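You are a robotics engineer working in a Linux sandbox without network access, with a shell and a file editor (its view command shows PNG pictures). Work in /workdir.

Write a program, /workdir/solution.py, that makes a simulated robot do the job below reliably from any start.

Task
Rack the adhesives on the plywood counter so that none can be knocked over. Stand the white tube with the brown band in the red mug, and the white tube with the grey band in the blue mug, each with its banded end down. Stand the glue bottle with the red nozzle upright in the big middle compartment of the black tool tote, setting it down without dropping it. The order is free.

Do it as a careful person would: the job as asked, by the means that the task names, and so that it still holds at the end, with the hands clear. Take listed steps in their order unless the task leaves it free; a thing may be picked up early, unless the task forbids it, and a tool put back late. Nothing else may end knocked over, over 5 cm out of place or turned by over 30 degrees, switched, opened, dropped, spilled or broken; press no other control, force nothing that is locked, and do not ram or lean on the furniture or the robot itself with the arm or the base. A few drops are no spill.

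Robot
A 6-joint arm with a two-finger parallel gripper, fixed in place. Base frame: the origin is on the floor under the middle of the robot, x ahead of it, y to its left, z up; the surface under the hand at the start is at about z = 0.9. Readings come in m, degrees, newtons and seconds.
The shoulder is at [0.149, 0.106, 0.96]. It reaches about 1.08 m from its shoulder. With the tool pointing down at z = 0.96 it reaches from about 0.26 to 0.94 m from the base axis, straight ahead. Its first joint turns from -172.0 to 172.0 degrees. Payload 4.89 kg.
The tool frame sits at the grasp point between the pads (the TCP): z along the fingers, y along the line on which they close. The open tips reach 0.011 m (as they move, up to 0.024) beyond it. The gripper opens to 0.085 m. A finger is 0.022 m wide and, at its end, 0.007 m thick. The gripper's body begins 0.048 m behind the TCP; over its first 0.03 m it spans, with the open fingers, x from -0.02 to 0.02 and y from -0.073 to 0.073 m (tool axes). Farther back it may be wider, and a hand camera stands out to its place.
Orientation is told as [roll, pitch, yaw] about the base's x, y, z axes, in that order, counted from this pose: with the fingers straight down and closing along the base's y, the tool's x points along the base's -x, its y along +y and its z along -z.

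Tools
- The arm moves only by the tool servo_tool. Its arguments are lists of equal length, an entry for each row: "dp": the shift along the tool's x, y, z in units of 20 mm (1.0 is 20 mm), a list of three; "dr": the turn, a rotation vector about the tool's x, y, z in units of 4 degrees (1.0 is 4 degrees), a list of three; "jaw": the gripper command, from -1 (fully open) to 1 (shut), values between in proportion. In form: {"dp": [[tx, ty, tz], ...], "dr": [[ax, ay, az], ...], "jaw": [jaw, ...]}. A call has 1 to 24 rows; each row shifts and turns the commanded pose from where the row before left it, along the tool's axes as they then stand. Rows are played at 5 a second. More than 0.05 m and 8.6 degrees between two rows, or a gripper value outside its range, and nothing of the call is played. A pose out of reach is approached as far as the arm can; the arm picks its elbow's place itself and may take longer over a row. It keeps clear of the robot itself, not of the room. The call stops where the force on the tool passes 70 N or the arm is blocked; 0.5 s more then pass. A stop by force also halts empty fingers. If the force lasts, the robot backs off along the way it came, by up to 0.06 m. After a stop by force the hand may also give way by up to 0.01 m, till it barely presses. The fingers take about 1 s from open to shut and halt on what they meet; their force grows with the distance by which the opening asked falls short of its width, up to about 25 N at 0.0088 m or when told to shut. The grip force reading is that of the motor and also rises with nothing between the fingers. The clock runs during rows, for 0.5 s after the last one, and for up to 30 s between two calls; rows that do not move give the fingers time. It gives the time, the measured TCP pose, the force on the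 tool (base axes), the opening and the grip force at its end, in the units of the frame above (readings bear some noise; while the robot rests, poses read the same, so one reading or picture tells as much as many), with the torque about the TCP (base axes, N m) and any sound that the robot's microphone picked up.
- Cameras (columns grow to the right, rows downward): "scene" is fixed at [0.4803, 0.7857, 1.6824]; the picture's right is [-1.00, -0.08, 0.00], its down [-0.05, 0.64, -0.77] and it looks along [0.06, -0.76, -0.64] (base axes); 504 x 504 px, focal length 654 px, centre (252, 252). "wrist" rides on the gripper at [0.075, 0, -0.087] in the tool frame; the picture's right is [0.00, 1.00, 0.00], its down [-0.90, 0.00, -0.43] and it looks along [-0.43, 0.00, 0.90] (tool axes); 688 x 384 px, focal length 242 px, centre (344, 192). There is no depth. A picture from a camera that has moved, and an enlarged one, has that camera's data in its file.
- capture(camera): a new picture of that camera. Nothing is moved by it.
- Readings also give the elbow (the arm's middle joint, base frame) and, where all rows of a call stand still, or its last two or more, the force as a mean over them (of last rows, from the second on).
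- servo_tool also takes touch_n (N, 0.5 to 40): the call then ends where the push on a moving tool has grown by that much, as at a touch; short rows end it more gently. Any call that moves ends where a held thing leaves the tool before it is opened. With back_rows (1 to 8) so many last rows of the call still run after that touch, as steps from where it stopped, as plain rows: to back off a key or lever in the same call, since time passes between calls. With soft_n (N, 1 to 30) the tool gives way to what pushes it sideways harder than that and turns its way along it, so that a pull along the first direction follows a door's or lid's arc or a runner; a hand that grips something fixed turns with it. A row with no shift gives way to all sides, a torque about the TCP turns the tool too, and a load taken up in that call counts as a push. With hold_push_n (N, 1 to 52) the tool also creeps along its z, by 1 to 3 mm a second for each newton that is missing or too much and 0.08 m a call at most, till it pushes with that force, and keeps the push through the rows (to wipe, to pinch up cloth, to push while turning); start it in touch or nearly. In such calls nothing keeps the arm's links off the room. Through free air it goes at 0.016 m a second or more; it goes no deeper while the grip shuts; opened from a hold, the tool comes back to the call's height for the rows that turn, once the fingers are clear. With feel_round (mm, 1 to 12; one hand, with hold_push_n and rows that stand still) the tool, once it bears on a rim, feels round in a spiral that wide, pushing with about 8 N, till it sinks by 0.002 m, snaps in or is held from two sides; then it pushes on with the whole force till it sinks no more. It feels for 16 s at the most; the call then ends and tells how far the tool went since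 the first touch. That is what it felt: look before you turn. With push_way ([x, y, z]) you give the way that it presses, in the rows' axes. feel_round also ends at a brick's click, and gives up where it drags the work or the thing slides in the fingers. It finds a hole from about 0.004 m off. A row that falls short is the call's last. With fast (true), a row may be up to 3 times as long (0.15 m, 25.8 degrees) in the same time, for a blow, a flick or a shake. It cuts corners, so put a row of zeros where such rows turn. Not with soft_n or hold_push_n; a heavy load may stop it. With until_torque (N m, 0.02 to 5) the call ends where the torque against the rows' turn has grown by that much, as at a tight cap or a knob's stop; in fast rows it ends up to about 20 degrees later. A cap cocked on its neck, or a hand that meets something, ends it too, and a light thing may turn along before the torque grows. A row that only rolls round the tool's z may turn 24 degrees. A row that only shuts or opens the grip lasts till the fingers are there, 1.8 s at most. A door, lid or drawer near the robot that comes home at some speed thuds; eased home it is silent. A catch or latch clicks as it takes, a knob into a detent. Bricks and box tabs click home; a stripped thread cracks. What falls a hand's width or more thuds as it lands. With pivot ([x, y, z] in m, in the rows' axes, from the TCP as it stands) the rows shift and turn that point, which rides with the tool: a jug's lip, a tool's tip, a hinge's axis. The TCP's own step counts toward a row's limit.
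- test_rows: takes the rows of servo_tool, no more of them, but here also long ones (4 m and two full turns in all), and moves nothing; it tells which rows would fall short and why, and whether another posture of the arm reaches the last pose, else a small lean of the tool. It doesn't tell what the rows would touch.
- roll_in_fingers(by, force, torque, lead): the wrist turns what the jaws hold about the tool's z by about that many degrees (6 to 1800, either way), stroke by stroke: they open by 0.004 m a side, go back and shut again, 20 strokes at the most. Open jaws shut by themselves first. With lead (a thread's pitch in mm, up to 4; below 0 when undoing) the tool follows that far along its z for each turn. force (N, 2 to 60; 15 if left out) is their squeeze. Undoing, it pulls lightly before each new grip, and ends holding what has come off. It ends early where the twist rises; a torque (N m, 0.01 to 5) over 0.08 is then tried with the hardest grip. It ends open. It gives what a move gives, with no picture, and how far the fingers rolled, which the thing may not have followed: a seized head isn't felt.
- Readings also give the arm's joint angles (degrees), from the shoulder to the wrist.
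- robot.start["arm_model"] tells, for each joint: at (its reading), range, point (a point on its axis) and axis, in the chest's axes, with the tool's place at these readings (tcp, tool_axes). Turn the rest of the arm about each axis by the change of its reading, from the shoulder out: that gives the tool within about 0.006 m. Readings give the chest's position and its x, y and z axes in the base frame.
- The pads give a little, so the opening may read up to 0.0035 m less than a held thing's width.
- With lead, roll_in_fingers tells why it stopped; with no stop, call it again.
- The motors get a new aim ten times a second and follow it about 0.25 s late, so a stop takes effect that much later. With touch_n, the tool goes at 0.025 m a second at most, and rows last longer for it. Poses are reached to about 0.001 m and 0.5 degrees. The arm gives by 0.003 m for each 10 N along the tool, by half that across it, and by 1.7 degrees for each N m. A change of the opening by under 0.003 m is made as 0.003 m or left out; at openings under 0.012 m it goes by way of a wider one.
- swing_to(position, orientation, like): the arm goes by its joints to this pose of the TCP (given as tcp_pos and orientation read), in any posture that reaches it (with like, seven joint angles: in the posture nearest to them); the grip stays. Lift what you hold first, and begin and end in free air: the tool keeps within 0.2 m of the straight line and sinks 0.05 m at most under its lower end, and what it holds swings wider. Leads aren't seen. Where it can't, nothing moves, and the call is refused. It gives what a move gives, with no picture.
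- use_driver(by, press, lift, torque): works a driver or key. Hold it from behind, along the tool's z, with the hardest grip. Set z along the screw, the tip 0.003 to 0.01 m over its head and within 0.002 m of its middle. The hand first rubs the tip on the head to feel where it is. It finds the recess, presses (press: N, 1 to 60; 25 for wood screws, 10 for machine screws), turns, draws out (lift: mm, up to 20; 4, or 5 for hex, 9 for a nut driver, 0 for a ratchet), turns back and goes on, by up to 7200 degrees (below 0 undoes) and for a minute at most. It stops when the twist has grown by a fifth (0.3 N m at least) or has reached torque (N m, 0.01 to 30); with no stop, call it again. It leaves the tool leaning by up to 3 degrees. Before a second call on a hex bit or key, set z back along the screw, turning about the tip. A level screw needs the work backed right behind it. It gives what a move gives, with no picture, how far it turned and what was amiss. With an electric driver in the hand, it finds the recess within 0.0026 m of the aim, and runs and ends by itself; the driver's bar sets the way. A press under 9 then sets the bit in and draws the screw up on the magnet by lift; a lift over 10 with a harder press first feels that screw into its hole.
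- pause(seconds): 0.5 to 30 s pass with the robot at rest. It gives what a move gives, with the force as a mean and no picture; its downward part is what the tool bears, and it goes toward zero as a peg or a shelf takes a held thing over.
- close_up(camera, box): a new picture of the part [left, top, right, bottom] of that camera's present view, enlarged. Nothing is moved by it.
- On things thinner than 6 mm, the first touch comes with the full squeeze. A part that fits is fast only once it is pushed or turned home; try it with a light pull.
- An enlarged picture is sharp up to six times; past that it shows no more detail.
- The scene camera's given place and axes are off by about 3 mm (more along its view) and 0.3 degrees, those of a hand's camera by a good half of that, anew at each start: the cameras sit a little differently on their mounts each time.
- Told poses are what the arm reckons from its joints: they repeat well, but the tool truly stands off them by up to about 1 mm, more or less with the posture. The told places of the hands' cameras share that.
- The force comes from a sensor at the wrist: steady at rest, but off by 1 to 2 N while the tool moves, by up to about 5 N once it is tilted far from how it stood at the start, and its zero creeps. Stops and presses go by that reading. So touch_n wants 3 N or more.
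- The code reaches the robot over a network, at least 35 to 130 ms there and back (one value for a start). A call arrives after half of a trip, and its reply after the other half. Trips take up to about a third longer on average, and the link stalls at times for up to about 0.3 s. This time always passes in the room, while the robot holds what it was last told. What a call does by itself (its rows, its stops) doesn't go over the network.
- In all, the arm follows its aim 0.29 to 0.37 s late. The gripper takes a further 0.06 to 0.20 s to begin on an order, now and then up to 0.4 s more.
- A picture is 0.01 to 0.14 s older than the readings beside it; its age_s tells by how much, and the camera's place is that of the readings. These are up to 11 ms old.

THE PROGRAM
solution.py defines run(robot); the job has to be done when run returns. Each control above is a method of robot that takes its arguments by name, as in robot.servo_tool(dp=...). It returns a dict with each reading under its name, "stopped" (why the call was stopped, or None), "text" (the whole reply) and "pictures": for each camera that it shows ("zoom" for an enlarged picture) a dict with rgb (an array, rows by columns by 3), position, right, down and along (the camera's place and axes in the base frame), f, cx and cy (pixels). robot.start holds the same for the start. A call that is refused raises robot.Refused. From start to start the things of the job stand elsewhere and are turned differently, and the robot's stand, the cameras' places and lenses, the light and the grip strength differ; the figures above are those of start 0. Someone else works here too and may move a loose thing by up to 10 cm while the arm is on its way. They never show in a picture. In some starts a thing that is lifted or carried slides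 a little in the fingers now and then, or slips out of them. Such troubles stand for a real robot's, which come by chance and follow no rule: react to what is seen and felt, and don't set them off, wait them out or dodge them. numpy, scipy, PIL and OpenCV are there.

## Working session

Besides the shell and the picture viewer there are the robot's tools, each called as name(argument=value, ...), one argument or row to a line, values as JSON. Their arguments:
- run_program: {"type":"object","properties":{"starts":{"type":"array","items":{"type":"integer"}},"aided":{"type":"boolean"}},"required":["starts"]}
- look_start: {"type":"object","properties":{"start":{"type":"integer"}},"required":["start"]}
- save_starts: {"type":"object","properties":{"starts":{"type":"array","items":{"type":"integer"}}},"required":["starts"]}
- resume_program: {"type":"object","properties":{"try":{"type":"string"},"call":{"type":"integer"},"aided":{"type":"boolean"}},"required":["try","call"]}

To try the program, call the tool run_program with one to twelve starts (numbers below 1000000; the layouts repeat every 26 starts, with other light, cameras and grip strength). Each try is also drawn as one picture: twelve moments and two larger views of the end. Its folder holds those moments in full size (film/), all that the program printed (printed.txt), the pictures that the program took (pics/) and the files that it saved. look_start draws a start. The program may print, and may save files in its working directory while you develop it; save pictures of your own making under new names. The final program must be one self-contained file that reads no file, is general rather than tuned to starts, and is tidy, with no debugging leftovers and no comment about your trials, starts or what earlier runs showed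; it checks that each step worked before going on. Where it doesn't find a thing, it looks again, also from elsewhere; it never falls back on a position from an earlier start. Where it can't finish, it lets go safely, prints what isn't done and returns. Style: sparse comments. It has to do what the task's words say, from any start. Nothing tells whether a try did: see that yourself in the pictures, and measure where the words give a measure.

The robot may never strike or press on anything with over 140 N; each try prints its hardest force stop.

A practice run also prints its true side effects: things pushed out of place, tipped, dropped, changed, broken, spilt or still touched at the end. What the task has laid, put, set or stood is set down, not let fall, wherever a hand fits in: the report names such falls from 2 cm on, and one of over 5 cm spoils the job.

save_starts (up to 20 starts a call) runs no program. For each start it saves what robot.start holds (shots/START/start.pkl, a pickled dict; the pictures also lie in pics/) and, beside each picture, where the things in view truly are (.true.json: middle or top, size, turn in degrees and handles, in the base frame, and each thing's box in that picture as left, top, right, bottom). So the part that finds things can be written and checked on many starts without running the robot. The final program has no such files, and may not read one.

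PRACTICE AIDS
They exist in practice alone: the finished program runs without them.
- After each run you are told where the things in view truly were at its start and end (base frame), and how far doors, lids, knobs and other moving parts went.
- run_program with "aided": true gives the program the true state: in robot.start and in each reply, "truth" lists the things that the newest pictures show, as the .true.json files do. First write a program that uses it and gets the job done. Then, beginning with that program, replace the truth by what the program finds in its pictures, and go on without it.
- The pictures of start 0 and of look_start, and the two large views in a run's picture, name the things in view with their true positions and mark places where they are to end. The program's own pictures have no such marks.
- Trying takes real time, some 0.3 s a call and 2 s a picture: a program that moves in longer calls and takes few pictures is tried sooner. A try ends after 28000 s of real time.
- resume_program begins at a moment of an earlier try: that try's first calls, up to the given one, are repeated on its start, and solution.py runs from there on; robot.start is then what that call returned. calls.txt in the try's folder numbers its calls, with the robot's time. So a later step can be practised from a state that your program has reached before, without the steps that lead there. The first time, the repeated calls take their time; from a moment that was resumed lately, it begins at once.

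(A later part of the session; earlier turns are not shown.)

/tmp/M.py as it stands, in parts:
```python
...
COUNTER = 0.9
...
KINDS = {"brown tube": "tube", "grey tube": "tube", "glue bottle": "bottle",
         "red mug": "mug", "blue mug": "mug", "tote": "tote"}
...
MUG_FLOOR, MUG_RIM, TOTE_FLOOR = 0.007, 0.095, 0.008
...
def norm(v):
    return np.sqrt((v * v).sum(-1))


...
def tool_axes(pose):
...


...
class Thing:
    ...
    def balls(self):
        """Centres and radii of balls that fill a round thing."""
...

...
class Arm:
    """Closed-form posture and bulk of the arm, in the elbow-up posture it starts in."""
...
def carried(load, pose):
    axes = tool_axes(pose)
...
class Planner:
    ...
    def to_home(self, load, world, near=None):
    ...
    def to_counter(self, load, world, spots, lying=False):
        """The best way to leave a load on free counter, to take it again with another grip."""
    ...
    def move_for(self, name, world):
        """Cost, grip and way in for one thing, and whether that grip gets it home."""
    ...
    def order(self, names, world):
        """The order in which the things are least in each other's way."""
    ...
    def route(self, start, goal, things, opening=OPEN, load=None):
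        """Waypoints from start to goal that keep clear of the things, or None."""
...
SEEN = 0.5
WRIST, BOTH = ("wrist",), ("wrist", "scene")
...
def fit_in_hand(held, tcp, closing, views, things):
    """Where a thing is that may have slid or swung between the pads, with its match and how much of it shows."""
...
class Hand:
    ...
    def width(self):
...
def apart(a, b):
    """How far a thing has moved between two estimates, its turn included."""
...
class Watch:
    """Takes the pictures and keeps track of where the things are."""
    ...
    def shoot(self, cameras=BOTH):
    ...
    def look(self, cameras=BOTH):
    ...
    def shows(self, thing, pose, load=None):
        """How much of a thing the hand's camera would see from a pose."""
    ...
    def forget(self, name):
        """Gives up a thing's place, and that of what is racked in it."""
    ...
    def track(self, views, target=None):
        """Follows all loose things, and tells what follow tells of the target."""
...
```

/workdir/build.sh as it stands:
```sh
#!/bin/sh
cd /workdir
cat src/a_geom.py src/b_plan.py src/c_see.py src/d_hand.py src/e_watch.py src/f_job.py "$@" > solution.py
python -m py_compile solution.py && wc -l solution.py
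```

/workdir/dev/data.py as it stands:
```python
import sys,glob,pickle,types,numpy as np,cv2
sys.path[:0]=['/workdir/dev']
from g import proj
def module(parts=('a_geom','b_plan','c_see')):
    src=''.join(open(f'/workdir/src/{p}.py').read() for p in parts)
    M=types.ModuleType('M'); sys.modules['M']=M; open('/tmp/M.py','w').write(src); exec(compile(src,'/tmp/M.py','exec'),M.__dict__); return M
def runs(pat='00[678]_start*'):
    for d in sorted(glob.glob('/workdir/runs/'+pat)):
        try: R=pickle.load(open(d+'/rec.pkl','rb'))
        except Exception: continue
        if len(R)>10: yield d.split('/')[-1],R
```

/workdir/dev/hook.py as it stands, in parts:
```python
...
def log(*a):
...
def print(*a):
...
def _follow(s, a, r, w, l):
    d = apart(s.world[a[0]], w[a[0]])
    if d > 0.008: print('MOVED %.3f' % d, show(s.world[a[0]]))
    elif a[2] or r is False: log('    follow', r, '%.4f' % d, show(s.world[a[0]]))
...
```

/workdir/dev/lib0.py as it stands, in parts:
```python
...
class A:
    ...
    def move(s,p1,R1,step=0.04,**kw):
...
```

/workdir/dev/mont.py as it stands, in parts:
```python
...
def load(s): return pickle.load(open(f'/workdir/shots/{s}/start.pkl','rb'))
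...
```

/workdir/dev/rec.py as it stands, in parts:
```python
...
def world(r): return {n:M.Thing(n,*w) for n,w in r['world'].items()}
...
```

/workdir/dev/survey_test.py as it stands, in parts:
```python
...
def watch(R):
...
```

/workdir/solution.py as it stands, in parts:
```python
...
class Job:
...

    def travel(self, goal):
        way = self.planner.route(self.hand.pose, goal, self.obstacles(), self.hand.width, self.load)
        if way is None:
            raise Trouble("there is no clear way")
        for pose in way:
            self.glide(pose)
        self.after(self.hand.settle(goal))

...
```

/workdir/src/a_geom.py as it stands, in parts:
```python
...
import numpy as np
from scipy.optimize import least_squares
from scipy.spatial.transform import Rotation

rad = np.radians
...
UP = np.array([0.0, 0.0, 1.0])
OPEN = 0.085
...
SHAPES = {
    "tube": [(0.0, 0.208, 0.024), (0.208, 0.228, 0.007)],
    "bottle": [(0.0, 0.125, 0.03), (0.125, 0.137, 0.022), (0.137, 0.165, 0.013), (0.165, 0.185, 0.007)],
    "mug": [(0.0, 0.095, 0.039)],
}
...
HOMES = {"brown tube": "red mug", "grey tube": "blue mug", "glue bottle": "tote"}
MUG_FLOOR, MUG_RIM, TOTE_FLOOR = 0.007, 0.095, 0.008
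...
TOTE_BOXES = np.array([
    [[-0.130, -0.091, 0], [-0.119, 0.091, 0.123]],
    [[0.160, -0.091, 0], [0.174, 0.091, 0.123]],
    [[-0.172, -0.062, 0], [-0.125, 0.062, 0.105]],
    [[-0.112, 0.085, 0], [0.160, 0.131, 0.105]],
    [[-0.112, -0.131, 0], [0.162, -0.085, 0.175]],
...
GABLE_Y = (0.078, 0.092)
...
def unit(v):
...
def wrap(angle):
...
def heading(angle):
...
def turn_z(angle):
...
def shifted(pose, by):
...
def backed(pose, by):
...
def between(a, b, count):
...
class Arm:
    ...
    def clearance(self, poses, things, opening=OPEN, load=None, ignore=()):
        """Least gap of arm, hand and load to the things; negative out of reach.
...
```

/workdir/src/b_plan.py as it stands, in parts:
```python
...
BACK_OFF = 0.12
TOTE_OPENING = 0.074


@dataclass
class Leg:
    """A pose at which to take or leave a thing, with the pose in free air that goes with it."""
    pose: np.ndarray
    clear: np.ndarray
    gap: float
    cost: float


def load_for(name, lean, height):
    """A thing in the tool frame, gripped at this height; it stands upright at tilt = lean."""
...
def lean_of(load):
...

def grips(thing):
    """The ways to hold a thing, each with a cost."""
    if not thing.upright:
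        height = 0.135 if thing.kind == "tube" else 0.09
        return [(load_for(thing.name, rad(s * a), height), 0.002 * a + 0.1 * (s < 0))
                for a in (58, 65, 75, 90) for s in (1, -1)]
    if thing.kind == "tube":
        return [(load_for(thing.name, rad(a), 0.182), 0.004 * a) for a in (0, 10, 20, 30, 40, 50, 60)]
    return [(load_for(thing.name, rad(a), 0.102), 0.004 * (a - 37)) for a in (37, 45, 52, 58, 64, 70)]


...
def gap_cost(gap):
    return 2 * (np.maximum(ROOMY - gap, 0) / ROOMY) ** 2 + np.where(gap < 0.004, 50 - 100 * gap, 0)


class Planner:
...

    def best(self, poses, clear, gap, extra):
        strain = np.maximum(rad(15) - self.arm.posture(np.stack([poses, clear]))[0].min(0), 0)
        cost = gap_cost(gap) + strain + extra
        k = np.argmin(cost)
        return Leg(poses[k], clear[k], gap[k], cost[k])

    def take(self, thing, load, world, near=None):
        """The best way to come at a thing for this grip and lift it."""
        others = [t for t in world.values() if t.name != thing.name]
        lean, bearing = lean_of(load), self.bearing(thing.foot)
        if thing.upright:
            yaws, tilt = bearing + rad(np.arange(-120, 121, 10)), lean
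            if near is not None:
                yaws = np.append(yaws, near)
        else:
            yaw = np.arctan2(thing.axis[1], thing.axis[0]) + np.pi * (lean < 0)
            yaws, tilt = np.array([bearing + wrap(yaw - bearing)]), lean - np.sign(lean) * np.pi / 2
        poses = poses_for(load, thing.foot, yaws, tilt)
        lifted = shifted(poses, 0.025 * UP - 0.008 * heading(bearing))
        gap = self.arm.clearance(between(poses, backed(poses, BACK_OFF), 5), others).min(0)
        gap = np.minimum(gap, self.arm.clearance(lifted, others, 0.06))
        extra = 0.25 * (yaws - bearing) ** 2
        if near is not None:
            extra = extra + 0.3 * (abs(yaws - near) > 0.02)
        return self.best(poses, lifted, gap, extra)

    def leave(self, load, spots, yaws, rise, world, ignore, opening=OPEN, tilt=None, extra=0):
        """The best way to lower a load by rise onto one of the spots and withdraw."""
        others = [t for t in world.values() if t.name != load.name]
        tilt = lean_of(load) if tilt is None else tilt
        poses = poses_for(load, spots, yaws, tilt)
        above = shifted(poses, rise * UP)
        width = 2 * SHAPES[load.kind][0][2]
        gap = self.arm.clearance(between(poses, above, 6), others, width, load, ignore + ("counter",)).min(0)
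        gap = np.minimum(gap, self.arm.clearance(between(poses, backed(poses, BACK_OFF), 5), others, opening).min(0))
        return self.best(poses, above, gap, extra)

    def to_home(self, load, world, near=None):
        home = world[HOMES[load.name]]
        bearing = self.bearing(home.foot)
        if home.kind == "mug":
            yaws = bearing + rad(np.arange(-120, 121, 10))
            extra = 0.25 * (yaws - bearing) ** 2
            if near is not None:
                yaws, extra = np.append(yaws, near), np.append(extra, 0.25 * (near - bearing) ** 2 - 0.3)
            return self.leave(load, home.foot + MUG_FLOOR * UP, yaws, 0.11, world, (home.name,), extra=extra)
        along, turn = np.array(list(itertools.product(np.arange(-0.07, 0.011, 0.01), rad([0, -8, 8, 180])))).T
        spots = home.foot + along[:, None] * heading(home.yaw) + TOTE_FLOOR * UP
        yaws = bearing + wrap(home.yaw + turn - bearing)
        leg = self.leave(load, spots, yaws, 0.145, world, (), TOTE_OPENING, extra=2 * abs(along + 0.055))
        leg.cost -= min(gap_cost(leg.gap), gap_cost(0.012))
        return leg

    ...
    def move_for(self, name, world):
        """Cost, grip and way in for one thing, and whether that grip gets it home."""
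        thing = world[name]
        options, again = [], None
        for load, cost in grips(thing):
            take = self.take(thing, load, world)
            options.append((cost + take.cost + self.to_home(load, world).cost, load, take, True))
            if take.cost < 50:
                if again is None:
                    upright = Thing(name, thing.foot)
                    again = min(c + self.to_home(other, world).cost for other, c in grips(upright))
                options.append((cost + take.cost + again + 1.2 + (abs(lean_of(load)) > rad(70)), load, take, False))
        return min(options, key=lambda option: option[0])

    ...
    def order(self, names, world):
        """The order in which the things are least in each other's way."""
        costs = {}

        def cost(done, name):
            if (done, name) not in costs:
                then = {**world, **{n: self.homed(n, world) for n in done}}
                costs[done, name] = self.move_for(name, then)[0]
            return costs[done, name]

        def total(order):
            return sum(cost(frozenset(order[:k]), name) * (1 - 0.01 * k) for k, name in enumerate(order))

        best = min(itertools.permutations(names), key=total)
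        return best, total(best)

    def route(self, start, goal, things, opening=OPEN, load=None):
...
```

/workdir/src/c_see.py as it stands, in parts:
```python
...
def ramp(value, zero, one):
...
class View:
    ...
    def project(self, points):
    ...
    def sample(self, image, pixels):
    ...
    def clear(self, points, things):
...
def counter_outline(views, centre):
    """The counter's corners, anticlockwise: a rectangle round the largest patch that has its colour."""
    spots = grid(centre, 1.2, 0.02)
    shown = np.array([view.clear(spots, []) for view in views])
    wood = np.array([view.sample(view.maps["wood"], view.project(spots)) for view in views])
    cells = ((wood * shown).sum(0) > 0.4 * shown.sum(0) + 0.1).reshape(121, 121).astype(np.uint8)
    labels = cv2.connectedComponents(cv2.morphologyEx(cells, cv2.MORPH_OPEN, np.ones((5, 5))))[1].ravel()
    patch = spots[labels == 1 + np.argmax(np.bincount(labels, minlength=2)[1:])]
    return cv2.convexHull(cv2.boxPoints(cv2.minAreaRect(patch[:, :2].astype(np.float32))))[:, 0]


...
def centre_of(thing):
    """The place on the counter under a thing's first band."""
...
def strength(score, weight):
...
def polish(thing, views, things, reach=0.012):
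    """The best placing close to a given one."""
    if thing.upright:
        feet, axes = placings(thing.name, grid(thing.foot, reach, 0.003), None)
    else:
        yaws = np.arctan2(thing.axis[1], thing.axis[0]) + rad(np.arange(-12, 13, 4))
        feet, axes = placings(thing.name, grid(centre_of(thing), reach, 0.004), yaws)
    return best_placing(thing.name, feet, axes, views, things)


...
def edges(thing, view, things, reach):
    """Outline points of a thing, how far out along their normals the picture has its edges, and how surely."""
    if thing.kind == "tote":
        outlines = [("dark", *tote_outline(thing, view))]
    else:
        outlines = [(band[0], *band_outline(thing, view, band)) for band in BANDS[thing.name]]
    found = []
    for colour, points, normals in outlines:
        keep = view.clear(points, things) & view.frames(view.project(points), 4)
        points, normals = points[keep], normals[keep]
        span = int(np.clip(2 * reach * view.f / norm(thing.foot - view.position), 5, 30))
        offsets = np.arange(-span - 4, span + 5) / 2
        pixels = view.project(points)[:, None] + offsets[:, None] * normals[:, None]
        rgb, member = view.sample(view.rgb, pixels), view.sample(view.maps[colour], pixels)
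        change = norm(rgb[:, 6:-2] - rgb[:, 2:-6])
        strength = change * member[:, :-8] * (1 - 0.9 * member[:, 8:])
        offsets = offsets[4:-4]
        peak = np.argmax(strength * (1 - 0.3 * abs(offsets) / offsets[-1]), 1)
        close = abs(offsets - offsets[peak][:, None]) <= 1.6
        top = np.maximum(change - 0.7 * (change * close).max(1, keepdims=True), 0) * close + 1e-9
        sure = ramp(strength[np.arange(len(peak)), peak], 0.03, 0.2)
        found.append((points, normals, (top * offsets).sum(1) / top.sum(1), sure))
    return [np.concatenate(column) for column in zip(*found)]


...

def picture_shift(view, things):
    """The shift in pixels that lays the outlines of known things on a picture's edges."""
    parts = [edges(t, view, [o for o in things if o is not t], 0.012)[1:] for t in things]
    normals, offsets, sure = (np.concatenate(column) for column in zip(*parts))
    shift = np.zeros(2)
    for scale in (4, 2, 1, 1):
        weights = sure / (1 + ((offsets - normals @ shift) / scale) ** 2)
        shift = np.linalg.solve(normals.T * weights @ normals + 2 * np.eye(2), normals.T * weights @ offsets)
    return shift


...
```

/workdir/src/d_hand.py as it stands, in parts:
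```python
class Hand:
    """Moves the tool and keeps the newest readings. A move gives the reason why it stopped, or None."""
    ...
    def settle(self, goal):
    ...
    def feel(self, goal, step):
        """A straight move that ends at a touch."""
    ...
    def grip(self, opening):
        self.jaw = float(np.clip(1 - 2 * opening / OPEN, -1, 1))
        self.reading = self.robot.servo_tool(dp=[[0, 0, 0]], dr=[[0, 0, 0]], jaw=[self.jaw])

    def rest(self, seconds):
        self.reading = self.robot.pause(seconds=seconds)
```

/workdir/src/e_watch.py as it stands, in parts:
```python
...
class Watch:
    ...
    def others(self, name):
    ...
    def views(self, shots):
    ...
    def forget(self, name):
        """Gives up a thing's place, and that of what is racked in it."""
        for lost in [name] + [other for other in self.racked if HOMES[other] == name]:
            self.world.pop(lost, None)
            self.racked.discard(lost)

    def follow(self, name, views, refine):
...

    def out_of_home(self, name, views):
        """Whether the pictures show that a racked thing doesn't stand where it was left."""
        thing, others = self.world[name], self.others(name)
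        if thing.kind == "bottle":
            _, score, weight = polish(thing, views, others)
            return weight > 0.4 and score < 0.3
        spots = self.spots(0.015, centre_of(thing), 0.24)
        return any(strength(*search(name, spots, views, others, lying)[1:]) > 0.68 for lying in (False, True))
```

```bash
cd /workdir; cp -r src dev/src_v1; cat dev/filled.py; python - <<'EOF'
import re
def sub(path, old, new, count=1):
    s = open(path).read()
    assert s.count(old) >= 1, (path, old)
    open(path, 'w').write(s.replace(old, new, count))

sub('src/a_geom.py', "from scipy.optimize import least_squares\n", "")

# ---- planner
p = 'src/b_plan.py'
sub(p, """    gap: float
    cost: float
""", """    opening: float
    gap: float
    cost: float
""")
sub(p, '''def grips(thing):''', '''def slid_to(load, width):
    """The load after it has slid through the fingers to its part of this width."""
    lo, hi, _ = min(SHAPES[load.kind], key=lambda part: abs(2 * part[2] - width))
    return load_for(load.name, lean_of(load), (lo + hi) / 2) if lo else load


def in_tote(thing, world):
    """Whether a thing is in the tote's middle compartment."""
    if "tote" not in world:
        return False
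    x, y, _ = (thing.foot - world["tote"].foot) @ turn_z(world["tote"].yaw)
    return TOTE_BOXES[0, 1, 0] < x < TOTE_BOXES[1, 0, 0] and abs(y) < GABLE_Y[0]


def grips(thing):''')
sub(p, "    def best(self, poses, clear, gap, extra):", "    def best(self, poses, clear, opening, gap, extra):")
sub(p, "        return Leg(poses[k], clear[k], gap[k], cost[k])", """        return Leg(poses[k], clear[k], opening, gap[k], cost[k])

    def along_tote(self, tote, turns):
        bearing = self.bearing(tote.foot)
        return bearing + wrap(tote.yaw + turns - bearing)""")
sub(p, """        if thing.upright:
            yaws, tilt = bearing + rad(np.arange(-120, 121, 10)), lean
            if near is not None:
""", """        boxed = in_tote(thing, world)
        if thing.upright:
            yaws, tilt = bearing + rad(np.arange(-120, 121, 10)), lean
            if boxed:
                yaws = self.along_tote(world["tote"], TOTE_TURNS)
            if near is not None:
""")
sub(p, """        lifted = shifted(poses, 0.025 * UP - 0.008 * heading(bearing))
        gap = self.arm.clearance(between(poses, backed(poses, BACK_OFF), 5), others).min(0)
""", """        opening, inward = (TOTE_OPENING, 0) if boxed else (OPEN, 0.008)
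        lifted = shifted(poses, 0.025 * UP - inward * heading(bearing))
        gap = self.arm.clearance(between(poses, backed(poses, BACK_OFF), 5), others, opening).min(0)
""")
sub(p, "        return self.best(poses, lifted, gap, extra)", "        return self.best(poses, lifted, opening, gap, extra)")
sub(p, "        return self.best(poses, above, gap, extra)", "        return self.best(poses, above, opening, gap, extra)")
sub(p, "TOTE_OPENING = 0.074\n", "TOTE_OPENING = 0.074\nTOTE_TURNS = rad([0, -8, 8, 180])\nHOPELESS = 50\n")
sub(p, "np.where(gap < 0.004, 50 - 100 * gap, 0)", "np.where(gap < 0.004, HOPELESS + 1 - 100 * gap, 0)")
sub(p, "            if take.cost < 50:", "            if take.cost < HOPELESS:")
sub(p, "yaws, 0.11, world", "yaws, 0.125, world")
sub(p, "np.arange(-0.07, 0.011, 0.01), rad([0, -8, 8, 180])))).T", "np.arange(-0.07, 0.011, 0.01), TOTE_TURNS))).T")
sub(p, "        yaws = bearing + wrap(home.yaw + turn - bearing)\n", "        yaws = self.along_tote(home, turn)\n")
sub(p, """        best = min(itertools.permutations(names), key=total)
        return best, total(best)
""", """        return min(itertools.permutations(names), key=total)
""")

# ---- seeing
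p = 'src/c_see.py'
sub(p, """    return cv2.convexHull(cv2.boxPoints(cv2.minAreaRect(patch[:, :2].astype(np.float32))))[:, 0]
""", """    patch = patch if len(patch) > 300 else spots
    return cv2.convexHull(cv2.boxPoints(cv2.minAreaRect(patch[:, :2].astype(np.float32))))[:, 0]
""")
sub(p, '''def picture_shift(view, things):''', '''def filled(mug, view, things):
    """Whether a white tube covers the mug's dark inside; None unless the view is from above."""
    ring = heading(rad(np.arange(0, 360, 20)))
    mouth, around = mug.foot + MUG_RIM * UP + 0.012 * ring, mug.foot + 0.08 * ring
    if unit(view.position - mouth[0])[2] < np.sin(rad(60)) or not view.clear(mouth, things).all():
        return None
    inner, outer = (view.sample(view.rgb, view.project(points)).mean(-1) for points in (mouth, around))
    return bool(inner.mean() > 0.65 * np.percentile(outer, 70))


def picture_shift(view, things):''')
sub(p, """        strength = change * member[:, :-8] * (1 - 0.9 * member[:, 8:])""", """        contrast = change * member[:, :-8] * (1 - 0.9 * member[:, 8:])""")
sub(p, "np.argmax(strength * (1 - 0.3", "np.argmax(contrast * (1 - 0.3")
sub(p, "ramp(strength[np.arange(len(peak)), peak]", "ramp(contrast[np.arange(len(peak)), peak]")

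# ---- watch
p = 'src/e_watch.py'
sub(p, '''        """Gives up a thing's place, and that of what is racked in it."""
        for lost in [name] + [other for other in self.racked if HOMES[other] == name]:
            self.world.pop(lost, None)
            self.racked.discard(lost)
''', '''        self.world.pop(name, None)
        self.racked.discard(name)
''')
sub(p, '''    def out_of_home(self, name, views):''', '''    def in_mug(self, name, views):
        """Whether the hand's camera shows a tube in its mug, or None if it can't tell."""
        home = HOMES[name]
        return filled(self.world[home], views[0], [thing for thing in self.others(home) if thing.name != name])

    def out_of_home(self, name, views):''')
sub(p, '''        spots = self.spots(0.015, centre_of(thing), 0.24)
''', '''        if self.in_mug(name, views) is False:
            return True
        spots = self.spots(0.015, centre_of(thing), 0.24)
''')
EOF
```

```text
from rec import *
import collections
np.set_printoptions(precision=2,suppress=True,linewidth=200)
E=collections.defaultdict(list); tiles={0:[],1:[]}
for name,R in unaided('01[03]*'):
    for k,r in enumerate(R[:30]):
        W=world(r); v=None
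        for tube in('brown tube','grey tube'):
            m=W.get(M.HOMES[tube])
            if m is None or (r['load'] and r['load'][0]==tube): continue
            rel=np.array(r['pics']['wrist']['position'])-m.foot-0.095*M.UP; el=np.degrees(np.arctan2(rel[2],M.norm(rel[:2])))
            if el<50: continue
            v=v or views(r,R)[0]
            o=[t for t in W.values() if t.name not in(tube,m.name)]
            pts=m.foot+0.095*M.UP+0.012*M.heading(np.arange(6)*1.05)
            if not v.clear(pts,o).all(): continue
            l=v.sample(v.rgb,v.project(pts)).mean(); ring=np.percentile(v.sample(v.rgb,v.project(m.foot+0.08*M.heading(np.arange(12)*.52))).mean(1),70)
            full=int(tube in r['racked']); E[int(el//10*10),full].append([l,l/ring])
            u=v.project(pts.mean(0))
            if el>65: tiles[full].append(cv2.resize(cv2.getRectSubPix((v.rgb*170).clip(0,255).astype(np.uint8),(110,110),tuple(u.tolist())),(130,130))[...,::-1])
for k,v in sorted(E.items()): print(k,len(v),np.percentile(v,[0,5,50,95,100],axis=0).T.ravel())
rows=[np.hstack(tiles[f][o::len(tiles[f])//9][:9]) for f in(0,1) for o in (0,1)]
cv2.imwrite('a.png',np.vstack(rows))
```

```bash
cd /workdir; cat > src/f_job.py <<'EOF'


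# Two rounds of places to look from: bearing, distance from the arm's base, height and tilt.
STATIONS = [
    [(30, 0.42, 1.42, 0), (8, 0.45, 1.42, 22), (-10, 0.36, 1.42, -8), (-30, 0.45, 1.42, 22), (-50, 0.44, 1.4, 0)],
    [(-58, 0.5, 1.33, 15), (-35, 0.58, 1.33, 15), (-10, 0.6, 1.33, 15), (15, 0.55, 1.35, 10), (20, 0.38, 1.33, -10)],
]
TRIES = 6
MOVED = 0.012
EMPTY = 0.006


class Trouble(Exception):
    """A step didn't work; the job goes on from a fresh look."""


class Job:
    def __init__(self, robot):
        self.refused = robot.Refused
        self.hand = Hand(robot)
        self.arm = Arm(robot.start)
        self.planner = Planner(self.arm)
        self.watch = Watch(robot, self.hand, self.arm)
        self.world, self.racked = self.watch.world, self.watch.racked
        self.load = self.bias = self.gripped = None
        self.places = {}
        self.tries = dict.fromkeys(HOMES, 0)

    def station(self, bearing, distance, height, tilt):
        return np.r_[self.arm.base[:2] + distance * heading(rad(bearing))[:2], height, rad(bearing), rad(tilt)]

    def obstacles(self):
        return self.watch.others(self.watch.held)

    def after(self, why=None):
        """Checks the outcome of a move."""
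        if self.load:
            self.world[self.load.name] = carried(self.load, self.hand.pose)
            if self.hand.width < self.gripped - 0.006:
                raise Trouble(f"the {self.load.name} slipped")
        if why:
            raise Trouble(why)

    def glide(self, goal, step=0.03):
        self.after(self.hand.glide(goal, step))

    def way_to(self, goal):
        way = self.planner.route(self.hand.pose, goal, self.obstacles(), self.hand.width, self.load)
        if way is None:
            raise Trouble("there is no clear way")
        return way

    def travel(self, goal):
        for pose in self.way_to(goal):
            self.glide(pose)
        self.after(self.hand.settle(goal))

    def approach(self, goal):
        """Travels with a look before the last stretch; False where that shows that something has moved."""
        path = np.vstack([self.hand.pose, self.way_to(goal)])
        covered = np.append(0, np.cumsum(norm(np.diff(path[:, :3], axis=0))))
        halt = max(covered[-1] - 0.15, 0)
        if halt > 0.05:
            for pose in path[(covered > 0) & (covered < halt)]:
                self.glide(pose)
            self.glide(np.array([np.interp(halt, covered, column) for column in path.T]))
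            if self.check()[1] > MOVED:
                return False
            path = path[covered > halt]
        for pose in path[int(halt <= 0.05):]:
            self.glide(pose)
        self.after(self.hand.settle(goal))
        return True

    def survey(self):
        """Looks for what has no known place, and from other stations for what is then still missing."""
        for name, home in HOMES.items():
            if self.tries[name] and name not in self.world and KINDS[home] == "mug" and home in self.world:
                self.look_into(name)
        for stations in STATIONS:
            if len(self.world) == len(KINDS):
                break
            shots = []
            for k, station in enumerate(stations):
                self.travel(self.station(*station))
                shots += self.watch.shoot(BOTH if k in (1, 4) else WRIST)
            self.watch.survey(shots)
        for name, thing in self.world.items():
            self.places.setdefault(name, thing.foot)

    def look_into(self, name):
        """Looks for a lost tube in its mug."""
        mug = self.world[HOMES[name]]
        inside = Thing(name, mug.foot + MUG_FLOOR * UP)
        poses = np.array([np.r_[mug.foot - back * heading(yaw) + 0.32 * UP, yaw, 0]
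                          for back in (0, 0.03, 0.06) for yaw in self.planner.bearing(mug.foot) + rad([0, -40, 40])])
        poses = poses[self.arm.clearance(poses, self.obstacles()) > 0.03]
        if len(poses):
            self.travel(poses[0])
            views = self.watch.look()
            self.watch.track(views)
            if self.watch.in_mug(name, views):
                self.world[name] = inside
                self.racked.add(name)

    def lookout(self, thing):
        """A pose near a thing from which the hand's camera sees it well."""
        bearing = self.planner.bearing(thing.foot)
        tilt = lean_of(self.load) if self.load else 0
        poses = np.array([np.r_[thing.foot - back * heading(yaw) + side * heading(yaw + np.pi / 2) + up * UP, yaw, tilt]
                          for yaw in bearing + rad([0, -35, 35, -70, 70]) for back in (0, 0.1, 0.2, 0.32)
                          for side in (-0.12, 0, 0.12) for up in (0.34, 0.46)])
        poses = poses[self.arm.clearance(poses, self.obstacles(), self.hand.width, self.load) > 0.04]
        if not len(poses):
            raise Trouble(f"there is no view of the {thing.name}")
        effort = norm((poses - self.hand.pose) * [1, 1, 1, 0.15, 0]) + norm(poses[:, :3] - thing.foot)
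        return poses[np.argmax([min(self.watch.shows(thing, pose, self.load), 1) for pose in poses] - 0.4 * effort)]

    def check(self, target=None, cameras=BOTH):
        """Looks at the target and the load; tells whether the target shows, and how far anything has moved."""
        before = dict(self.world)
        views = self.watch.look(cameras)
        if self.load:
            self.sense_load(views)
        seen = self.watch.track(views, target)
        return seen, max((apart(self.world[name], thing) for name, thing in before.items()), default=0)

    def find_again(self, name):
        self.travel(self.lookout(self.world[name]))
        if not self.check(name)[0]:
            self.watch.forget(name)
            raise Trouble(f"the {name} isn't where it was")
        self.watch.displaced.discard(name)

    def seen_load(self, views):
        """The load as the pictures have it, in the tool frame, or None."""
        pose, axes = self.hand.pose, tool_axes(self.hand.pose)
        thing, score, weight = fit_in_hand(carried(self.load, pose), pose[:3], axes[:, 1], views, self.obstacles())
        if score > SEEN and weight > 0.5:
            return Thing(thing.name, (thing.foot - pose[:3]) @ axes, thing.axis @ axes)
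        return None

    def sense_load(self, views):
        seen = self.seen_load(views)
        if seen:
            load = Thing(seen.name, seen.foot - self.bias[0], unit(seen.axis - self.bias[1]))
            if apart(load, self.load) > 0.007:
                self.load = load
                self.after()

    def take(self, name):
        """Picks a thing up, and tells whether this grip gets it home."""
        wary = True
        for _ in range(8):
            cost, load, leg, direct = self.planner.move_for(name, self.world)
            if cost >= HOPELESS:
                raise Trouble(f"there is no way to take the {name}")
            if not self.approach(backed(leg.pose, BACK_OFF)):
                continue
            seen, there = self.close_in(name, load, leg, wary)
            if there:
                break
            if not seen:
                before = self.world[name]
                self.find_again(name)
                wary = apart(self.world[name], before) > MOVED
        else:
            raise Trouble(f"the {name} doesn't stay put")

        self.hand.grip(0)
        if abs(self.hand.width + 0.001 - 2 * SHAPES[load.kind][0][2]) > 0.005:
            if self.hand.width < EMPTY and not seen:
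                self.watch.decoys.append(centre_of(self.world[name]))
            self.watch.forget(name)
            self.release(leg.opening)
            raise Trouble(f"the grip missed the {name}")
        pose = self.hand.pose
        foot = (self.world[name].foot - pose[:3]) @ tool_axes(pose) * [1, 0, 1]
        self.load, self.watch.held, self.gripped = Thing(name, foot, load.axis), name, self.hand.width
        seen = self.seen_load(self.watch.look()) or self.load
        self.bias = seen.foot - foot, seen.axis - load.axis
        self.glide(pose + leg.clear - leg.pose, 0.01)
        return direct

    def close_in(self, name, load, leg, wary):
        """Brings the open fingers round a thing by stages; tells whether it shows, and whether they got there."""
        self.hand.grip(leg.opening)
        for distance in (BACK_OFF, 0.055, 0):
            if distance < BACK_OFF:
                self.glide(backed(leg.pose, distance), 0.02)
                self.after(self.hand.settle(backed(leg.pose, distance)))
            seen, change = self.check(name, BOTH if distance == BACK_OFF else WRIST)
            if change > MOVED or wary and (seen is False or seen is None and distance == BACK_OFF):
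                self.glide(backed(leg.pose, BACK_OFF), 0.02)
                return seen, False
            leg = self.planner.take(self.world[name], load, self.world, near=leg.pose[3])
        self.after(self.hand.settle(leg.pose))
        return seen, True

    def lower(self, leg, tolerance):
        """Lowers the load till it touches; tells whether that was at the right height."""
        for height, step in ((0.015, 0.005), (-0.015, 0.002)):
            touch = self.hand.feel(shifted(leg.pose, height * UP), step)
            self.after()
            if touch:
                return self.hand.pose[2] - leg.pose[2] < tolerance
        return False

    def release(self, opening):
        self.hand.grip(opening)
        self.load = self.watch.held = None
        self.glide(backed(self.hand.pose, BACK_OFF), 0.02)
        self.hand.grip(OPEN)

    def rack(self):
        """Sets the load down in its mug or in the tote."""
        name, home = self.load.name, HOMES[self.load.name]
        near, misses, wary = None, 0, True
        for _ in range(10):
            leg = self.planner.to_home(self.load, self.world, near)
            if leg.cost >= HOPELESS or misses == 3:
                break
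            if home in self.watch.displaced or self.watch.shows(self.world[home], leg.clear, self.load) < 0.3:
                self.find_again(home)
                leg = self.planner.to_home(self.load, self.world, near)
            if not self.approach(leg.clear):
                continue
            near = leg.clear[3]
            seen, change = self.check(home)
            if seen is False and wary:
                self.watch.displaced.add(home)
                wary = False
            if home in self.watch.displaced or change > MOVED:
                continue
            leg = self.planner.to_home(self.load, self.world, near)
            self.travel(leg.clear)
            before = self.world[home]
            if self.lower(leg, 0.008 + 0.004 * misses):
                seen = self.watch.track(self.watch.look(), home)
                if (seen is not False or not wary) and apart(self.world[home], before) < 0.015:
                    self.racked.add(name)
                    self.release(leg.opening)
                    return
            misses += 1
            self.watch.displaced.add(home)
            self.glide(shifted(leg.clear, 0.02 * UP), 0.02)
        raise Trouble(f"the {name} doesn't go into the {home}")

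    def set_aside(self):
        """Leaves the load on free counter, between places where things have stood."""
        pairs = itertools.combinations_with_replacement(self.places.values(), 2)
        spots = np.array([a + t * (b - a) for a, b in pairs for t in (0.33, 0.67)])
        for attempt in range(6):
            leg = self.planner.to_counter(self.load, self.world, spots, lying=abs(lean_of(self.load)) > rad(80))
            self.travel(leg.clear)
            if self.check()[1] > 0.005 and attempt < 3:
                continue
            if self.lower(leg, 0.012 + 0.005 * attempt):
                self.release(OPEN)
                return
            self.glide(leg.clear, 0.02)
        raise Trouble(f"there is no place for the {self.load.name}")

    def verify(self, names):
        views = self.watch.look()
        self.watch.track(views)
        for name in [name for name in names if self.watch.out_of_home(name, views)]:
            self.watch.forget(name)

    def recover(self):
        """Takes a fresh look after trouble, and ends with an empty hand."""
        self.hand.rest(1.5)
        if self.load and self.hand.width < EMPTY:
            self.watch.forget(self.load.name)
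            self.load = self.watch.held = None
            self.glide(backed(self.hand.pose, BACK_OFF), 0.02)
            self.hand.grip(OPEN)
        elif self.load:
            self.load, self.gripped = slid_to(self.load, self.hand.width), self.hand.width
        self.check()
        if self.load:
            self.set_aside()

    def let_go(self):
        """Lowers the load where it is, onto whatever lies below."""
        pose = self.hand.pose
        self.hand.feel(shifted(pose, (COUNTER + 0.02 - pose[2]) * UP), 0.004)
        self.hand.grip(OPEN)
        self.hand.glide(backed(self.hand.pose, BACK_OFF), 0.02)

    def step(self):
        """Racks one thing, or checks the finished work; tells whether there may be more to do."""
        if self.watch.counter is None:
            self.glide(np.r_[self.hand.pose[:2], 1.38, self.hand.pose[3:]])
        self.survey()
        todo = [name for name, home in HOMES.items()
                if {name, home} <= self.world.keys() - self.racked and self.tries[name] < TRIES]
        if not todo:
            racked = set(self.racked)
            self.travel(self.station(*STATIONS[0][1]))
            self.verify(racked)
            return self.racked != racked
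        name = self.planner.order(todo, self.world)[0]
        thing = self.world[name]
        self.tries[name] += 1
        if HOMES[name] == "tote" and thing.upright and in_tote(thing, self.world) and self.tries[name] > 3:
            self.racked.add(name)
        elif self.take(name):
            self.rack()
            self.verify([name])
        else:
            self.set_aside()
        return True

    def work(self):
        troubled = False
        for _ in range(TRIES * len(HOMES) + 2):
            try:
                if troubled:
                    self.recover()
                    troubled = False
                if not self.step():
                    break
            except (Trouble, self.refused) as trouble:
                print(f"Starting over: {trouble}.")
                troubled = True
        if self.load:
            self.let_go()


def run(robot):
    job = Job(robot)
    job.work()
    for name, home in HOMES.items():
        print(f"The {name} is {'' if name in job.racked else 'NOT '}in the {home}.")
EOF
python - <<'EOF'
def sub(path, old, new, count=1):
    s = open(path).read()
    assert s.count(old) >= 1, (path, old)
    open(path, 'w').write(s.replace(old, new, count))
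sub('/workdir/src/d_hand.py', """        self.jaw = float(np.clip(1 - 2 * opening / OPEN, -1, 1))
        self.reading = self.robot.servo_tool(dp=[[0, 0, 0]], dr=[[0, 0, 0]], jaw=[self.jaw])
""", """        jaw = float(np.clip(1 - 2 * opening / OPEN, -1, 1))
        if jaw != self.jaw:
            self.jaw = jaw
            self.reading = self.robot.servo_tool(dp=[[0, 0, 0]], dr=[[0, 0, 0]], jaw=[jaw])
""")
sub('/workdir/src/f_job.py', """        path = np.vstack([self.hand.pose, self.way_to(goal)])
        covered = np.append(0, np.cumsum(norm(np.diff(path[:, :3], axis=0))))
        halt = max(covered[-1] - 0.15, 0)
        if halt > 0.05:
            for pose in path[(covered > 0) & (covered < halt)]:
                self.glide(pose)
            self.glide(np.array([np.interp(halt, covered, column) for column in path.T]))
            if self.check()[1] > MOVED:
                return False
            path = path[covered > halt]
        for pose in path[int(halt <= 0.05):]:
            self.glide(pose)
        self.after(self.hand.settle(goal))
        return True
""", """        way = self.way_to(goal)
        path = np.vstack([self.hand.pose, way])
        covered = np.append(0, np.cumsum(norm(np.diff(path[:, :3], axis=0))))
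        halt = covered[-1] - 0.15
        if halt > 0.05:
            early = covered[1:] < halt
            self.go_along([*way[early], np.array([np.interp(halt, covered, column) for column in path.T])])
            if self.check()[1] > MOVED:
                return False
            way = way[~early]
        self.go_along(way)
        return True
""")
sub('/workdir/src/f_job.py', """    def travel(self, goal):
        for pose in self.way_to(goal):
            self.glide(pose)
        self.after(self.hand.settle(goal))
""", """    def go_along(self, way):
        for pose in way:
            self.glide(pose)
        self.after(self.hand.settle(way[-1]))

    def travel(self, goal):
        self.go_along(self.way_to(goal))
""")
EOF
cat dev/rec.py; ls runs; ls runs/* | tail -30
```

```text
from data import *
from mont import load
M=module(('a_geom','b_plan','c_see','d_hand','e_watch','f_job')); A=M.Arm(load(0))
np.set_printoptions(precision=3,suppress=True,linewidth=170)
def rec(run): return pickle.load(open(glob.glob('/workdir/runs/'+run)[0]+'/rec.pkl','rb'))
def world(r): return {n:M.Thing(n,*w) for n,w in r['world'].items()}
def views(r,R=None):
    wh=r['white'] or R[-1]['white']
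    return [M.View(p,c,A.bulk(r['pose'],r['width'])[1:],wh[c],r['shift']*(c=='scene')) for c,p in r['pics'].items()]
def pair(v,key='grey',s=1):
    a=(np.clip(v.rgb*0.7,0,1)*255).astype(np.uint8)[...,::-1]; b=np.repeat((v.maps[key]*255).astype(np.uint8)[...,None],3,2)
    return np.hstack([a,b])
def aided():
    for name,R in runs():
        spots=M.grid([0.65,-0.05,0.9],0.33,0.015)
        wh={c:M.counter_colour([M.View(r['pics'][c],c,A.bulk(r['pose'],r['width'])[1:]) for r in R[:3]],spots) for c in('wrist','scene')}
        T=[M.Thing(n,w[0],w[1],w[2]) for n,w in R[3]['world'].items()]; sh=np.zeros(2)
        for k in range(2): sh=sh+M.picture_shift(M.View(R[1]['pics']['scene'],'scene',A.bulk(R[1]['pose'],R[1]['width'])[1:],wh['scene'],sh),T)
        done=set()
        for r in R:
            if r['tag'].startswith('after'): done.add(r['tag'][6:]); r['load']=None
            r.update(white=wh,shift=sh,racked=set(done))
        for r in R[:3]: r['world']=R[3]['world']
        yield name,R
def unaided(pat='0*'):
    for d in sorted(glob.glob('/workdir/runs/'+pat)):
        if d.split('/')[-1]<'009' or not glob.glob(d+'/rec.pkl'): continue
        R=rec(d.split('/')[-1])
        for r in R[:5]: r.update(world=R[5]['world'],white=R[5]['white'],shift=R[5]['shift'])
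        yield d.split('/')[-1],R
def everything():
    yield from aided(); yield from unaided()
003_start14
004_start24
005_start16
006_start0
006_start1
007_start1
007_start2
007_start3
007_start4
007_start5
007_start6
007_start7
007_start8
008_start10
008_start11
008_start12
008_start13
008_start14
008_start15
008_start16
008_start17
008_start18
008_start19
008_start2
008_start9
009_start20
009_start21
010_start104
010_start105
010_start106
010_start107
010_start108
010_start109
010_start110
010_start111
010_start22
010_start23
010_start24
010_start25
011_start104
012_start0
013_start104
013_start107
013_start112
013_start113
013_start114
013_start115
013_start116
013_start117
013_start118
013_start119
013_start22
013_start23

runs/013_start119:
calls.txt
film
film.png
log.txt
pics
printed.txt
rec.pkl
solution.py

runs/013_start22:
calls.txt
film
film.png
log.txt
pics
printed.txt
rec.pkl
solution.py

runs/013_start23:
calls.txt
film
film.png
log.txt
pics
printed.txt
rec.pkl
solution.py
```

```bash
cd /workdir; python - <<'EOF'
def sub(path, old, new, count=1):
    s = open(path).read()
    assert s.count(old) >= 1, (path, old)
    open(path, 'w').write(s.replace(old, new, count))
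p='/workdir/src/f_job.py'
sub(p, """            self.load = self.watch.held = None
            self.glide(backed(self.hand.pose, BACK_OFF), 0.02)
            self.hand.grip(OPEN)
        elif self.load:""", """            self.load = self.watch.held = None
            self.withdraw()
        elif self.load:""")
sub(p, """    def release(self, opening):
        self.hand.grip(opening)
        self.load = self.watch.held = None
        self.glide(backed(self.hand.pose, BACK_OFF), 0.02)
        self.hand.grip(OPEN)
""", """    def release(self, opening):
        self.hand.grip(opening)
        self.load = self.watch.held = None
        self.glide(backed(self.hand.pose, BACK_OFF), 0.02)
        self.hand.grip(OPEN)

    def withdraw(self):
        \"\"\"Takes the empty hand back or up, whichever is free.\"\"\"
        pose = self.hand.pose
        ends = np.array([backed(pose, BACK_OFF), shifted(pose, BACK_OFF * UP), pose])
        gaps = self.arm.clearance(between(ends, pose, 5), self.obstacles(), self.hand.width).min(0)
        self.glide(ends[np.argmax(np.minimum(gaps, 0.005))], 0.02)
        self.hand.grip(OPEN)
""")
EOF
cat > dev/fault_move.py <<'EOF'


# ---- development only: the believed places are put off, as if the things had been moved
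RNG = []; DONE = set(); BLIND = {}
def rng():
    if not RNG: RNG.append(np.random.default_rng(int(abs(sum(JOB[0].world['tote'].foot)) * 1e6)))
    return RNG[0]
def displace(j, name):
    if name in DONE: return
    DONE.add(name); true = j.world[name]
    for _ in range(300):
        d = rng().uniform(0.03, 0.1) * heading(rng().uniform(0, 6.28))
        t = replace(true, foot=true.foot + d, yaw=true.yaw + rng().uniform(-.25, .25) if true.kind == 'tote' else true.yaw)
        os = [o for o in j.obstacles() if o.name != name]
        if t.kind == 'tote': gap = min((t.distance(o.balls()[0]) - o.balls()[1]).min() for o in os)
        else: gap = min((o.distance(t.balls()[0]) - t.balls()[1]).min() for o in os)
        if gap < 0.03: continue
        w = {**j.world, name: t}
        item = name if name in HOMES else j.load.name
        cost = j.planner.move_for(item, w)[0] if name in HOMES else j.planner.to_home(j.load, w).cost
        if cost < 50: break
    else: return
    j.world[name] = t; log('INJECT', name, d); builtins.print('inject', name, '%.3f' % norm(d), end='; ')
    BLIND[name] = int(rng().integers(0, 2))
_take, _rack, _fol = Job.take, Job.rack, Watch.follow
def take(j, name):
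    displace(j, name); return _take(j, name)
def rack(j):
    displace(j, HOMES[j.load.name]); return _rack(j)
def follow(w, name, views, refine):
    if BLIND.get(name) and not refine:
        BLIND[name] -= 1; return None
    return _fol(w, name, views, refine)
Job.take, Job.rack, Watch.follow = take, rack, follow
EOF
sed -i "s/if d > 0.008: print('MOVED %.3f' % d, show(s.world\[a\[0\]\]))/if d > 0.008: log('MOVED', show(s.world[a[0]])); builtins.print('MOVED %s %.3f' % (a[0], d), end='; ')/" dev/hook.py
./build.sh dev/hook.py dev/fault_move.py
```

```text
1583 solution.py
```

run_program(
  starts=[0,1,2,3,4,5],
  aided=true,
)

```text
start 0: the program ran to its end; ended at 236 s after 150 calls; force stops 0; side effects: none; picture: runs/014_start0/film.png
truly, at the start (base frame, m): panel bond cartridge middle [0.514, -0.104, 1.014], turned 76.0 degrees; mug middle [0.341, -0.086, 0.947], turned -152.0 degrees; silicone cartridge middle [0.549, -0.207, 1.014], turned -28.0 degrees; mug middle [0.581, 0.153, 0.947], turned -51.0 degrees; glue bottle middle [0.763, -0.203, 0.992], turned -5.0 degrees
truly, at the end (base frame, m): panel bond cartridge middle [0.358, -0.076, 1.021], turned 75.0 degrees; mug middle [0.341, -0.086, 0.947], turned -152.0 degrees; silicone cartridge middle [0.572, 0.167, 1.021], turned 22.0 degrees; mug middle [0.581, 0.153, 0.947], turned -51.0 degrees; glue bottle middle [0.614, 0.382, 1.0], turned 11.0 degrees
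inject grey tube 0.084; MOVED grey tube 0.086; inject blue mug 0.066; 82 lookout blue mug
MOVED blue mug 0.067; inject brown tube 0.097; MOVED brown tube 0.098; inject red mug 0.084; MOVED red mug 0.084; 132 lookout red mug
inject glue bottle 0.050; MOVED glue bottle 0.050; inject tote 0.061; 191 SLID glue bottle [ 3.7336  0.     -3.5975] lean 39.7
MOVED tote 0.076; 191 lookout tote

start 1: the program ran to its end; ended at 293 s after 184 calls; force stops 0; side effects: none; picture: runs/014_start1/film.png
truly, at the start (base frame, m): panel bond cartridge middle [0.521, -0.184, 1.014], turned -99.0 degrees; mug middle [0.61, 0.014, 0.947], turned 174.0 degrees; silicone cartridge middle [0.649, -0.326, 1.014], turned -29.0 degrees; mug middle [0.818, 0.127, 0.947], turned -137.0 degrees; glue bottle middle [0.966, 0.167, 0.992], turned -46.0 degrees; tool tote top [0.755, 0.379, 0.908], turned 0.0 degrees
truly, at the end (base frame, m): panel bond cartridge middle [0.637, 0.012, 1.021], turned -78.0 degrees; mug middle [0.618, 0.014, 0.947], turned 173.0 degrees; silicone cartridge middle [0.829, 0.139, 1.021], turned 10.0 degrees; mug middle [0.818, 0.127, 0.947], turned -137.0 degrees; glue bottle middle [0.706, 0.381, 1.0], turned -89.0 degrees; tool tote top [0.755, 0.379, 0.908], turned 0.0 degrees
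truly, parts that move: first clamp jaw slides from 0 (shut) to 70 (open) mm: 0 at the start, 0 to 0 on the way, 0 at the end; first clamp pad slides from 0 (shut) to 12 (open) mm: 0 at the start, 0 to 0 on the way, 0 at the end
inject glue bottle 0.095; MOVED glue bottle 0.092; inject tote 0.075; 75 SLID glue bottle [ 38.5252  -0.     -63.4764] lean 77.0
MOVED tote 0.078; 75 Starting over: the glue bottle doesn't go into the tote.
MOVED blue mug 0.016; 98   lower False dz 0.0219 gap 0.0018 [0.7299 0.0357 1.0244] [-26.8  77.8]
111 set aside glue bottle
inject grey tube 0.034; MOVED glue bottle 0.023; MOVED grey tube 0.034; inject blue mug 0.033; 134 lookout blue mug
MOVED blue mug 0.040; 190 lookout tote
inject brown tube 0.070; MOVED brown tube 0.070; inject red mug 0.085; MOVED red mug 0.095; 263 lookout red mug

start 2: the program ran to its end; ended at 209 s after 137 calls; force stops 0; side effects: none; picture: runs/014_start2/film.png
truly, at the start (base frame, m): panel bond cartridge middle [0.339, -0.216, 1.014], turned -26.0 degrees; mug middle [0.385, 0.33, 0.947], turned 77.0 degrees; silicone cartridge middle [0.591, 0.194, 1.014], turned -128.0 degrees; mug middle [0.492, -0.019, 0.947], turned -115.0 degrees; glue bottle middle [1.083, 0.01, 0.992], turned 87.0 degrees
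truly, at the end (base frame, m): panel bond cartridge middle [0.38, 0.314, 1.021], turned 56.0 degrees; mug middle [0.385, 0.33, 0.947], turned 77.0 degrees; silicone cartridge middle [0.505, -0.005, 1.021], turned -148.0 degrees; mug middle [0.492, -0.019, 0.947], turned -115.0 degrees; glue bottle middle [0.603, 0.477, 1.0], turned 87.0 degrees
inject glue bottle 0.068; MOVED glue bottle 0.067; inject tote 0.053; MOVED tote 0.075; 71 lookout tote
inject grey tube 0.061; MOVED grey tube 0.062; inject blue mug 0.078; MOVED blue mug 0.077; 130 lookout blue mug
138 SLID grey tube [ 3.4662  0.     -3.7999] lean 1.3
inject brown tube 0.072; MOVED brown tube 0.073; inject red mug 0.035; MOVED red mug 0.035; 178 lookout red mug

start 3: the program ran to its end; ended at 218 s after 144 calls; force stops 0; side effects: none; picture: runs/014_start3/film.png
truly, at the start (base frame, m): panel bond cartridge middle [0.694, -0.079, 1.014], turned -47.0 degrees; mug middle [0.362, -0.14, 0.947], turned 87.0 degrees; silicone cartridge middle [0.489, -0.18, 1.014], turned -45.0 degrees; mug middle [0.876, 0.075, 0.947], turned -25.0 degrees; glue bottle middle [1.124, 0.035, 0.992], turned -131.0 degrees; tool tote top [0.705, 0.329, 0.908], turned 0.0 degrees; nut driver middle [0.63, 0.219, 0.983], turned 0.0 degrees; nut driver middle [0.67, 0.219, 0.987], turned 0.0 degrees
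truly, at the end (base frame, m): panel bond cartridge middle [0.363, -0.158, 1.021], turned -68.0 degrees; mug middle [0.362, -0.14, 0.947], turned 87.0 degrees; silicone cartridge middle [0.858, 0.082, 1.021], turned 6.0 degrees; mug middle [0.876, 0.075, 0.947], turned -25.0 degrees; glue bottle middle [0.655, 0.329, 1.0], turned -142.0 degrees; tool tote top [0.705, 0.329, 0.908], turned 0.0 degrees
truly, parts that move: first clamp jaw slides from 0 (shut) to 70 (open) mm: 0 at the start, 0 to 0 on the way, 0 at the end; first clamp pad slides from 0 (shut) to 12 (open) mm: 0 at the start, 0 to 0 on the way, 0 at the end; first clamp handle turns from 0 (shut) to 1080 (open) degrees: 0 at the start, 0 to 0 on the way, 0 at the end
inject brown tube 0.070; MOVED brown tube 0.071; inject red mug 0.059; MOVED red mug 0.059; 61 lookout red mug
inject glue bottle 0.080; MOVED glue bottle 0.078; inject tote 0.040; MOVED tote 0.054; 122 lookout tote
inject grey tube 0.040; MOVED grey tube 0.041; inject blue mug 0.068; MOVED blue mug 0.068; 186 lookout blue mug
MOVED red mug 0.009;

start 4: the program ran to its end; ended at 253 s after 165 calls; force stops 0; side effects: none; picture: runs/014_start4/film.png
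truly, at the start (base frame, m): panel bond cartridge middle [0.632, -0.038, 1.014], turned -162.0 degrees; mug middle [0.399, -0.104, 0.947], turned -122.0 degrees; silicone cartridge middle [0.522, -0.301, 1.014], turned 120.0 degrees; mug middle [0.719, -0.177, 0.947], turned 98.0 degrees; glue bottle middle [0.759, 0.034, 0.992], turned 94.0 degrees; tool tote top [0.655, 0.329, 0.908], turned 0.0 degrees
truly, at the end (base frame, m): panel bond cartridge middle [0.409, -0.088, 1.021], turned -173.0 degrees; mug middle [0.399, -0.104, 0.947], turned -122.0 degrees; silicone cartridge middle [0.721, -0.194, 1.021], turned 136.0 degrees; mug middle [0.719, -0.177, 0.947], turned 98.0 degrees; glue bottle middle [0.607, 0.329, 1.0], turned 99.0 degrees; tool tote top [0.655, 0.329, 0.908], turned 0.0 degrees
inject brown tube 0.098; MOVED brown tube 0.098; inject red mug 0.039; MOVED red mug 0.039; 63 lookout red mug
inject grey tube 0.090; MOVED grey tube 0.090; inject blue mug 0.052; MOVED blue mug 0.053; 115 lookout blue mug
inject glue bottle 0.059; MOVED glue bottle 0.058; inject tote 0.082; 171 SLID glue bottle [ 33.1385  -0.     -40.5945] lean 63.3
MOVED tote 0.090; 171 Starting over: the glue bottle doesn't go into the tote.
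195 set aside glue bottle
208 lookout tote

start 5: the program ran to its end; ended at 206 s after 135 calls; force stops 0; side effects: none; picture: runs/014_start5/film.png
truly, at the start (base frame, m): panel bond cartridge middle [0.47, -0.253, 1.014], turned -116.0 degrees; mug middle [0.459, -0.082, 0.947], turned 138.0 degrees; silicone cartridge middle [0.759, 0.022, 1.014], turned -136.0 degrees; mug middle [0.895, -0.073, 0.947], turned 125.0 degrees; glue bottle middle [1.03, -0.193, 0.992], turned -154.0 degrees
truly, at the end (base frame, m): panel bond cartridge middle [0.473, -0.093, 1.021], turned -98.0 degrees; mug middle [0.459, -0.082, 0.947], turned 138.0 degrees; silicone cartridge middle [0.901, -0.088, 1.021], turned -144.0 degrees; mug middle [0.895, -0.073, 0.947], turned 125.0 degrees; glue bottle middle [0.757, 0.328, 1.0], turned -144.0 degrees
inject glue bottle 0.095; MOVED glue bottle 0.094; inject tote 0.089; MOVED tote 0.109; 67 lookout tote
MOVED brown tube 0.034; inject brown tube 0.076; MOVED brown tube 0.066; inject red mug 0.054; MOVED red mug 0.058; 131 lookout red mug
inject grey tube 0.072; MOVED grey tube 0.071; inject blue mug 0.099; 176 lookout blue mug
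MOVED blue mug 0.100;
```

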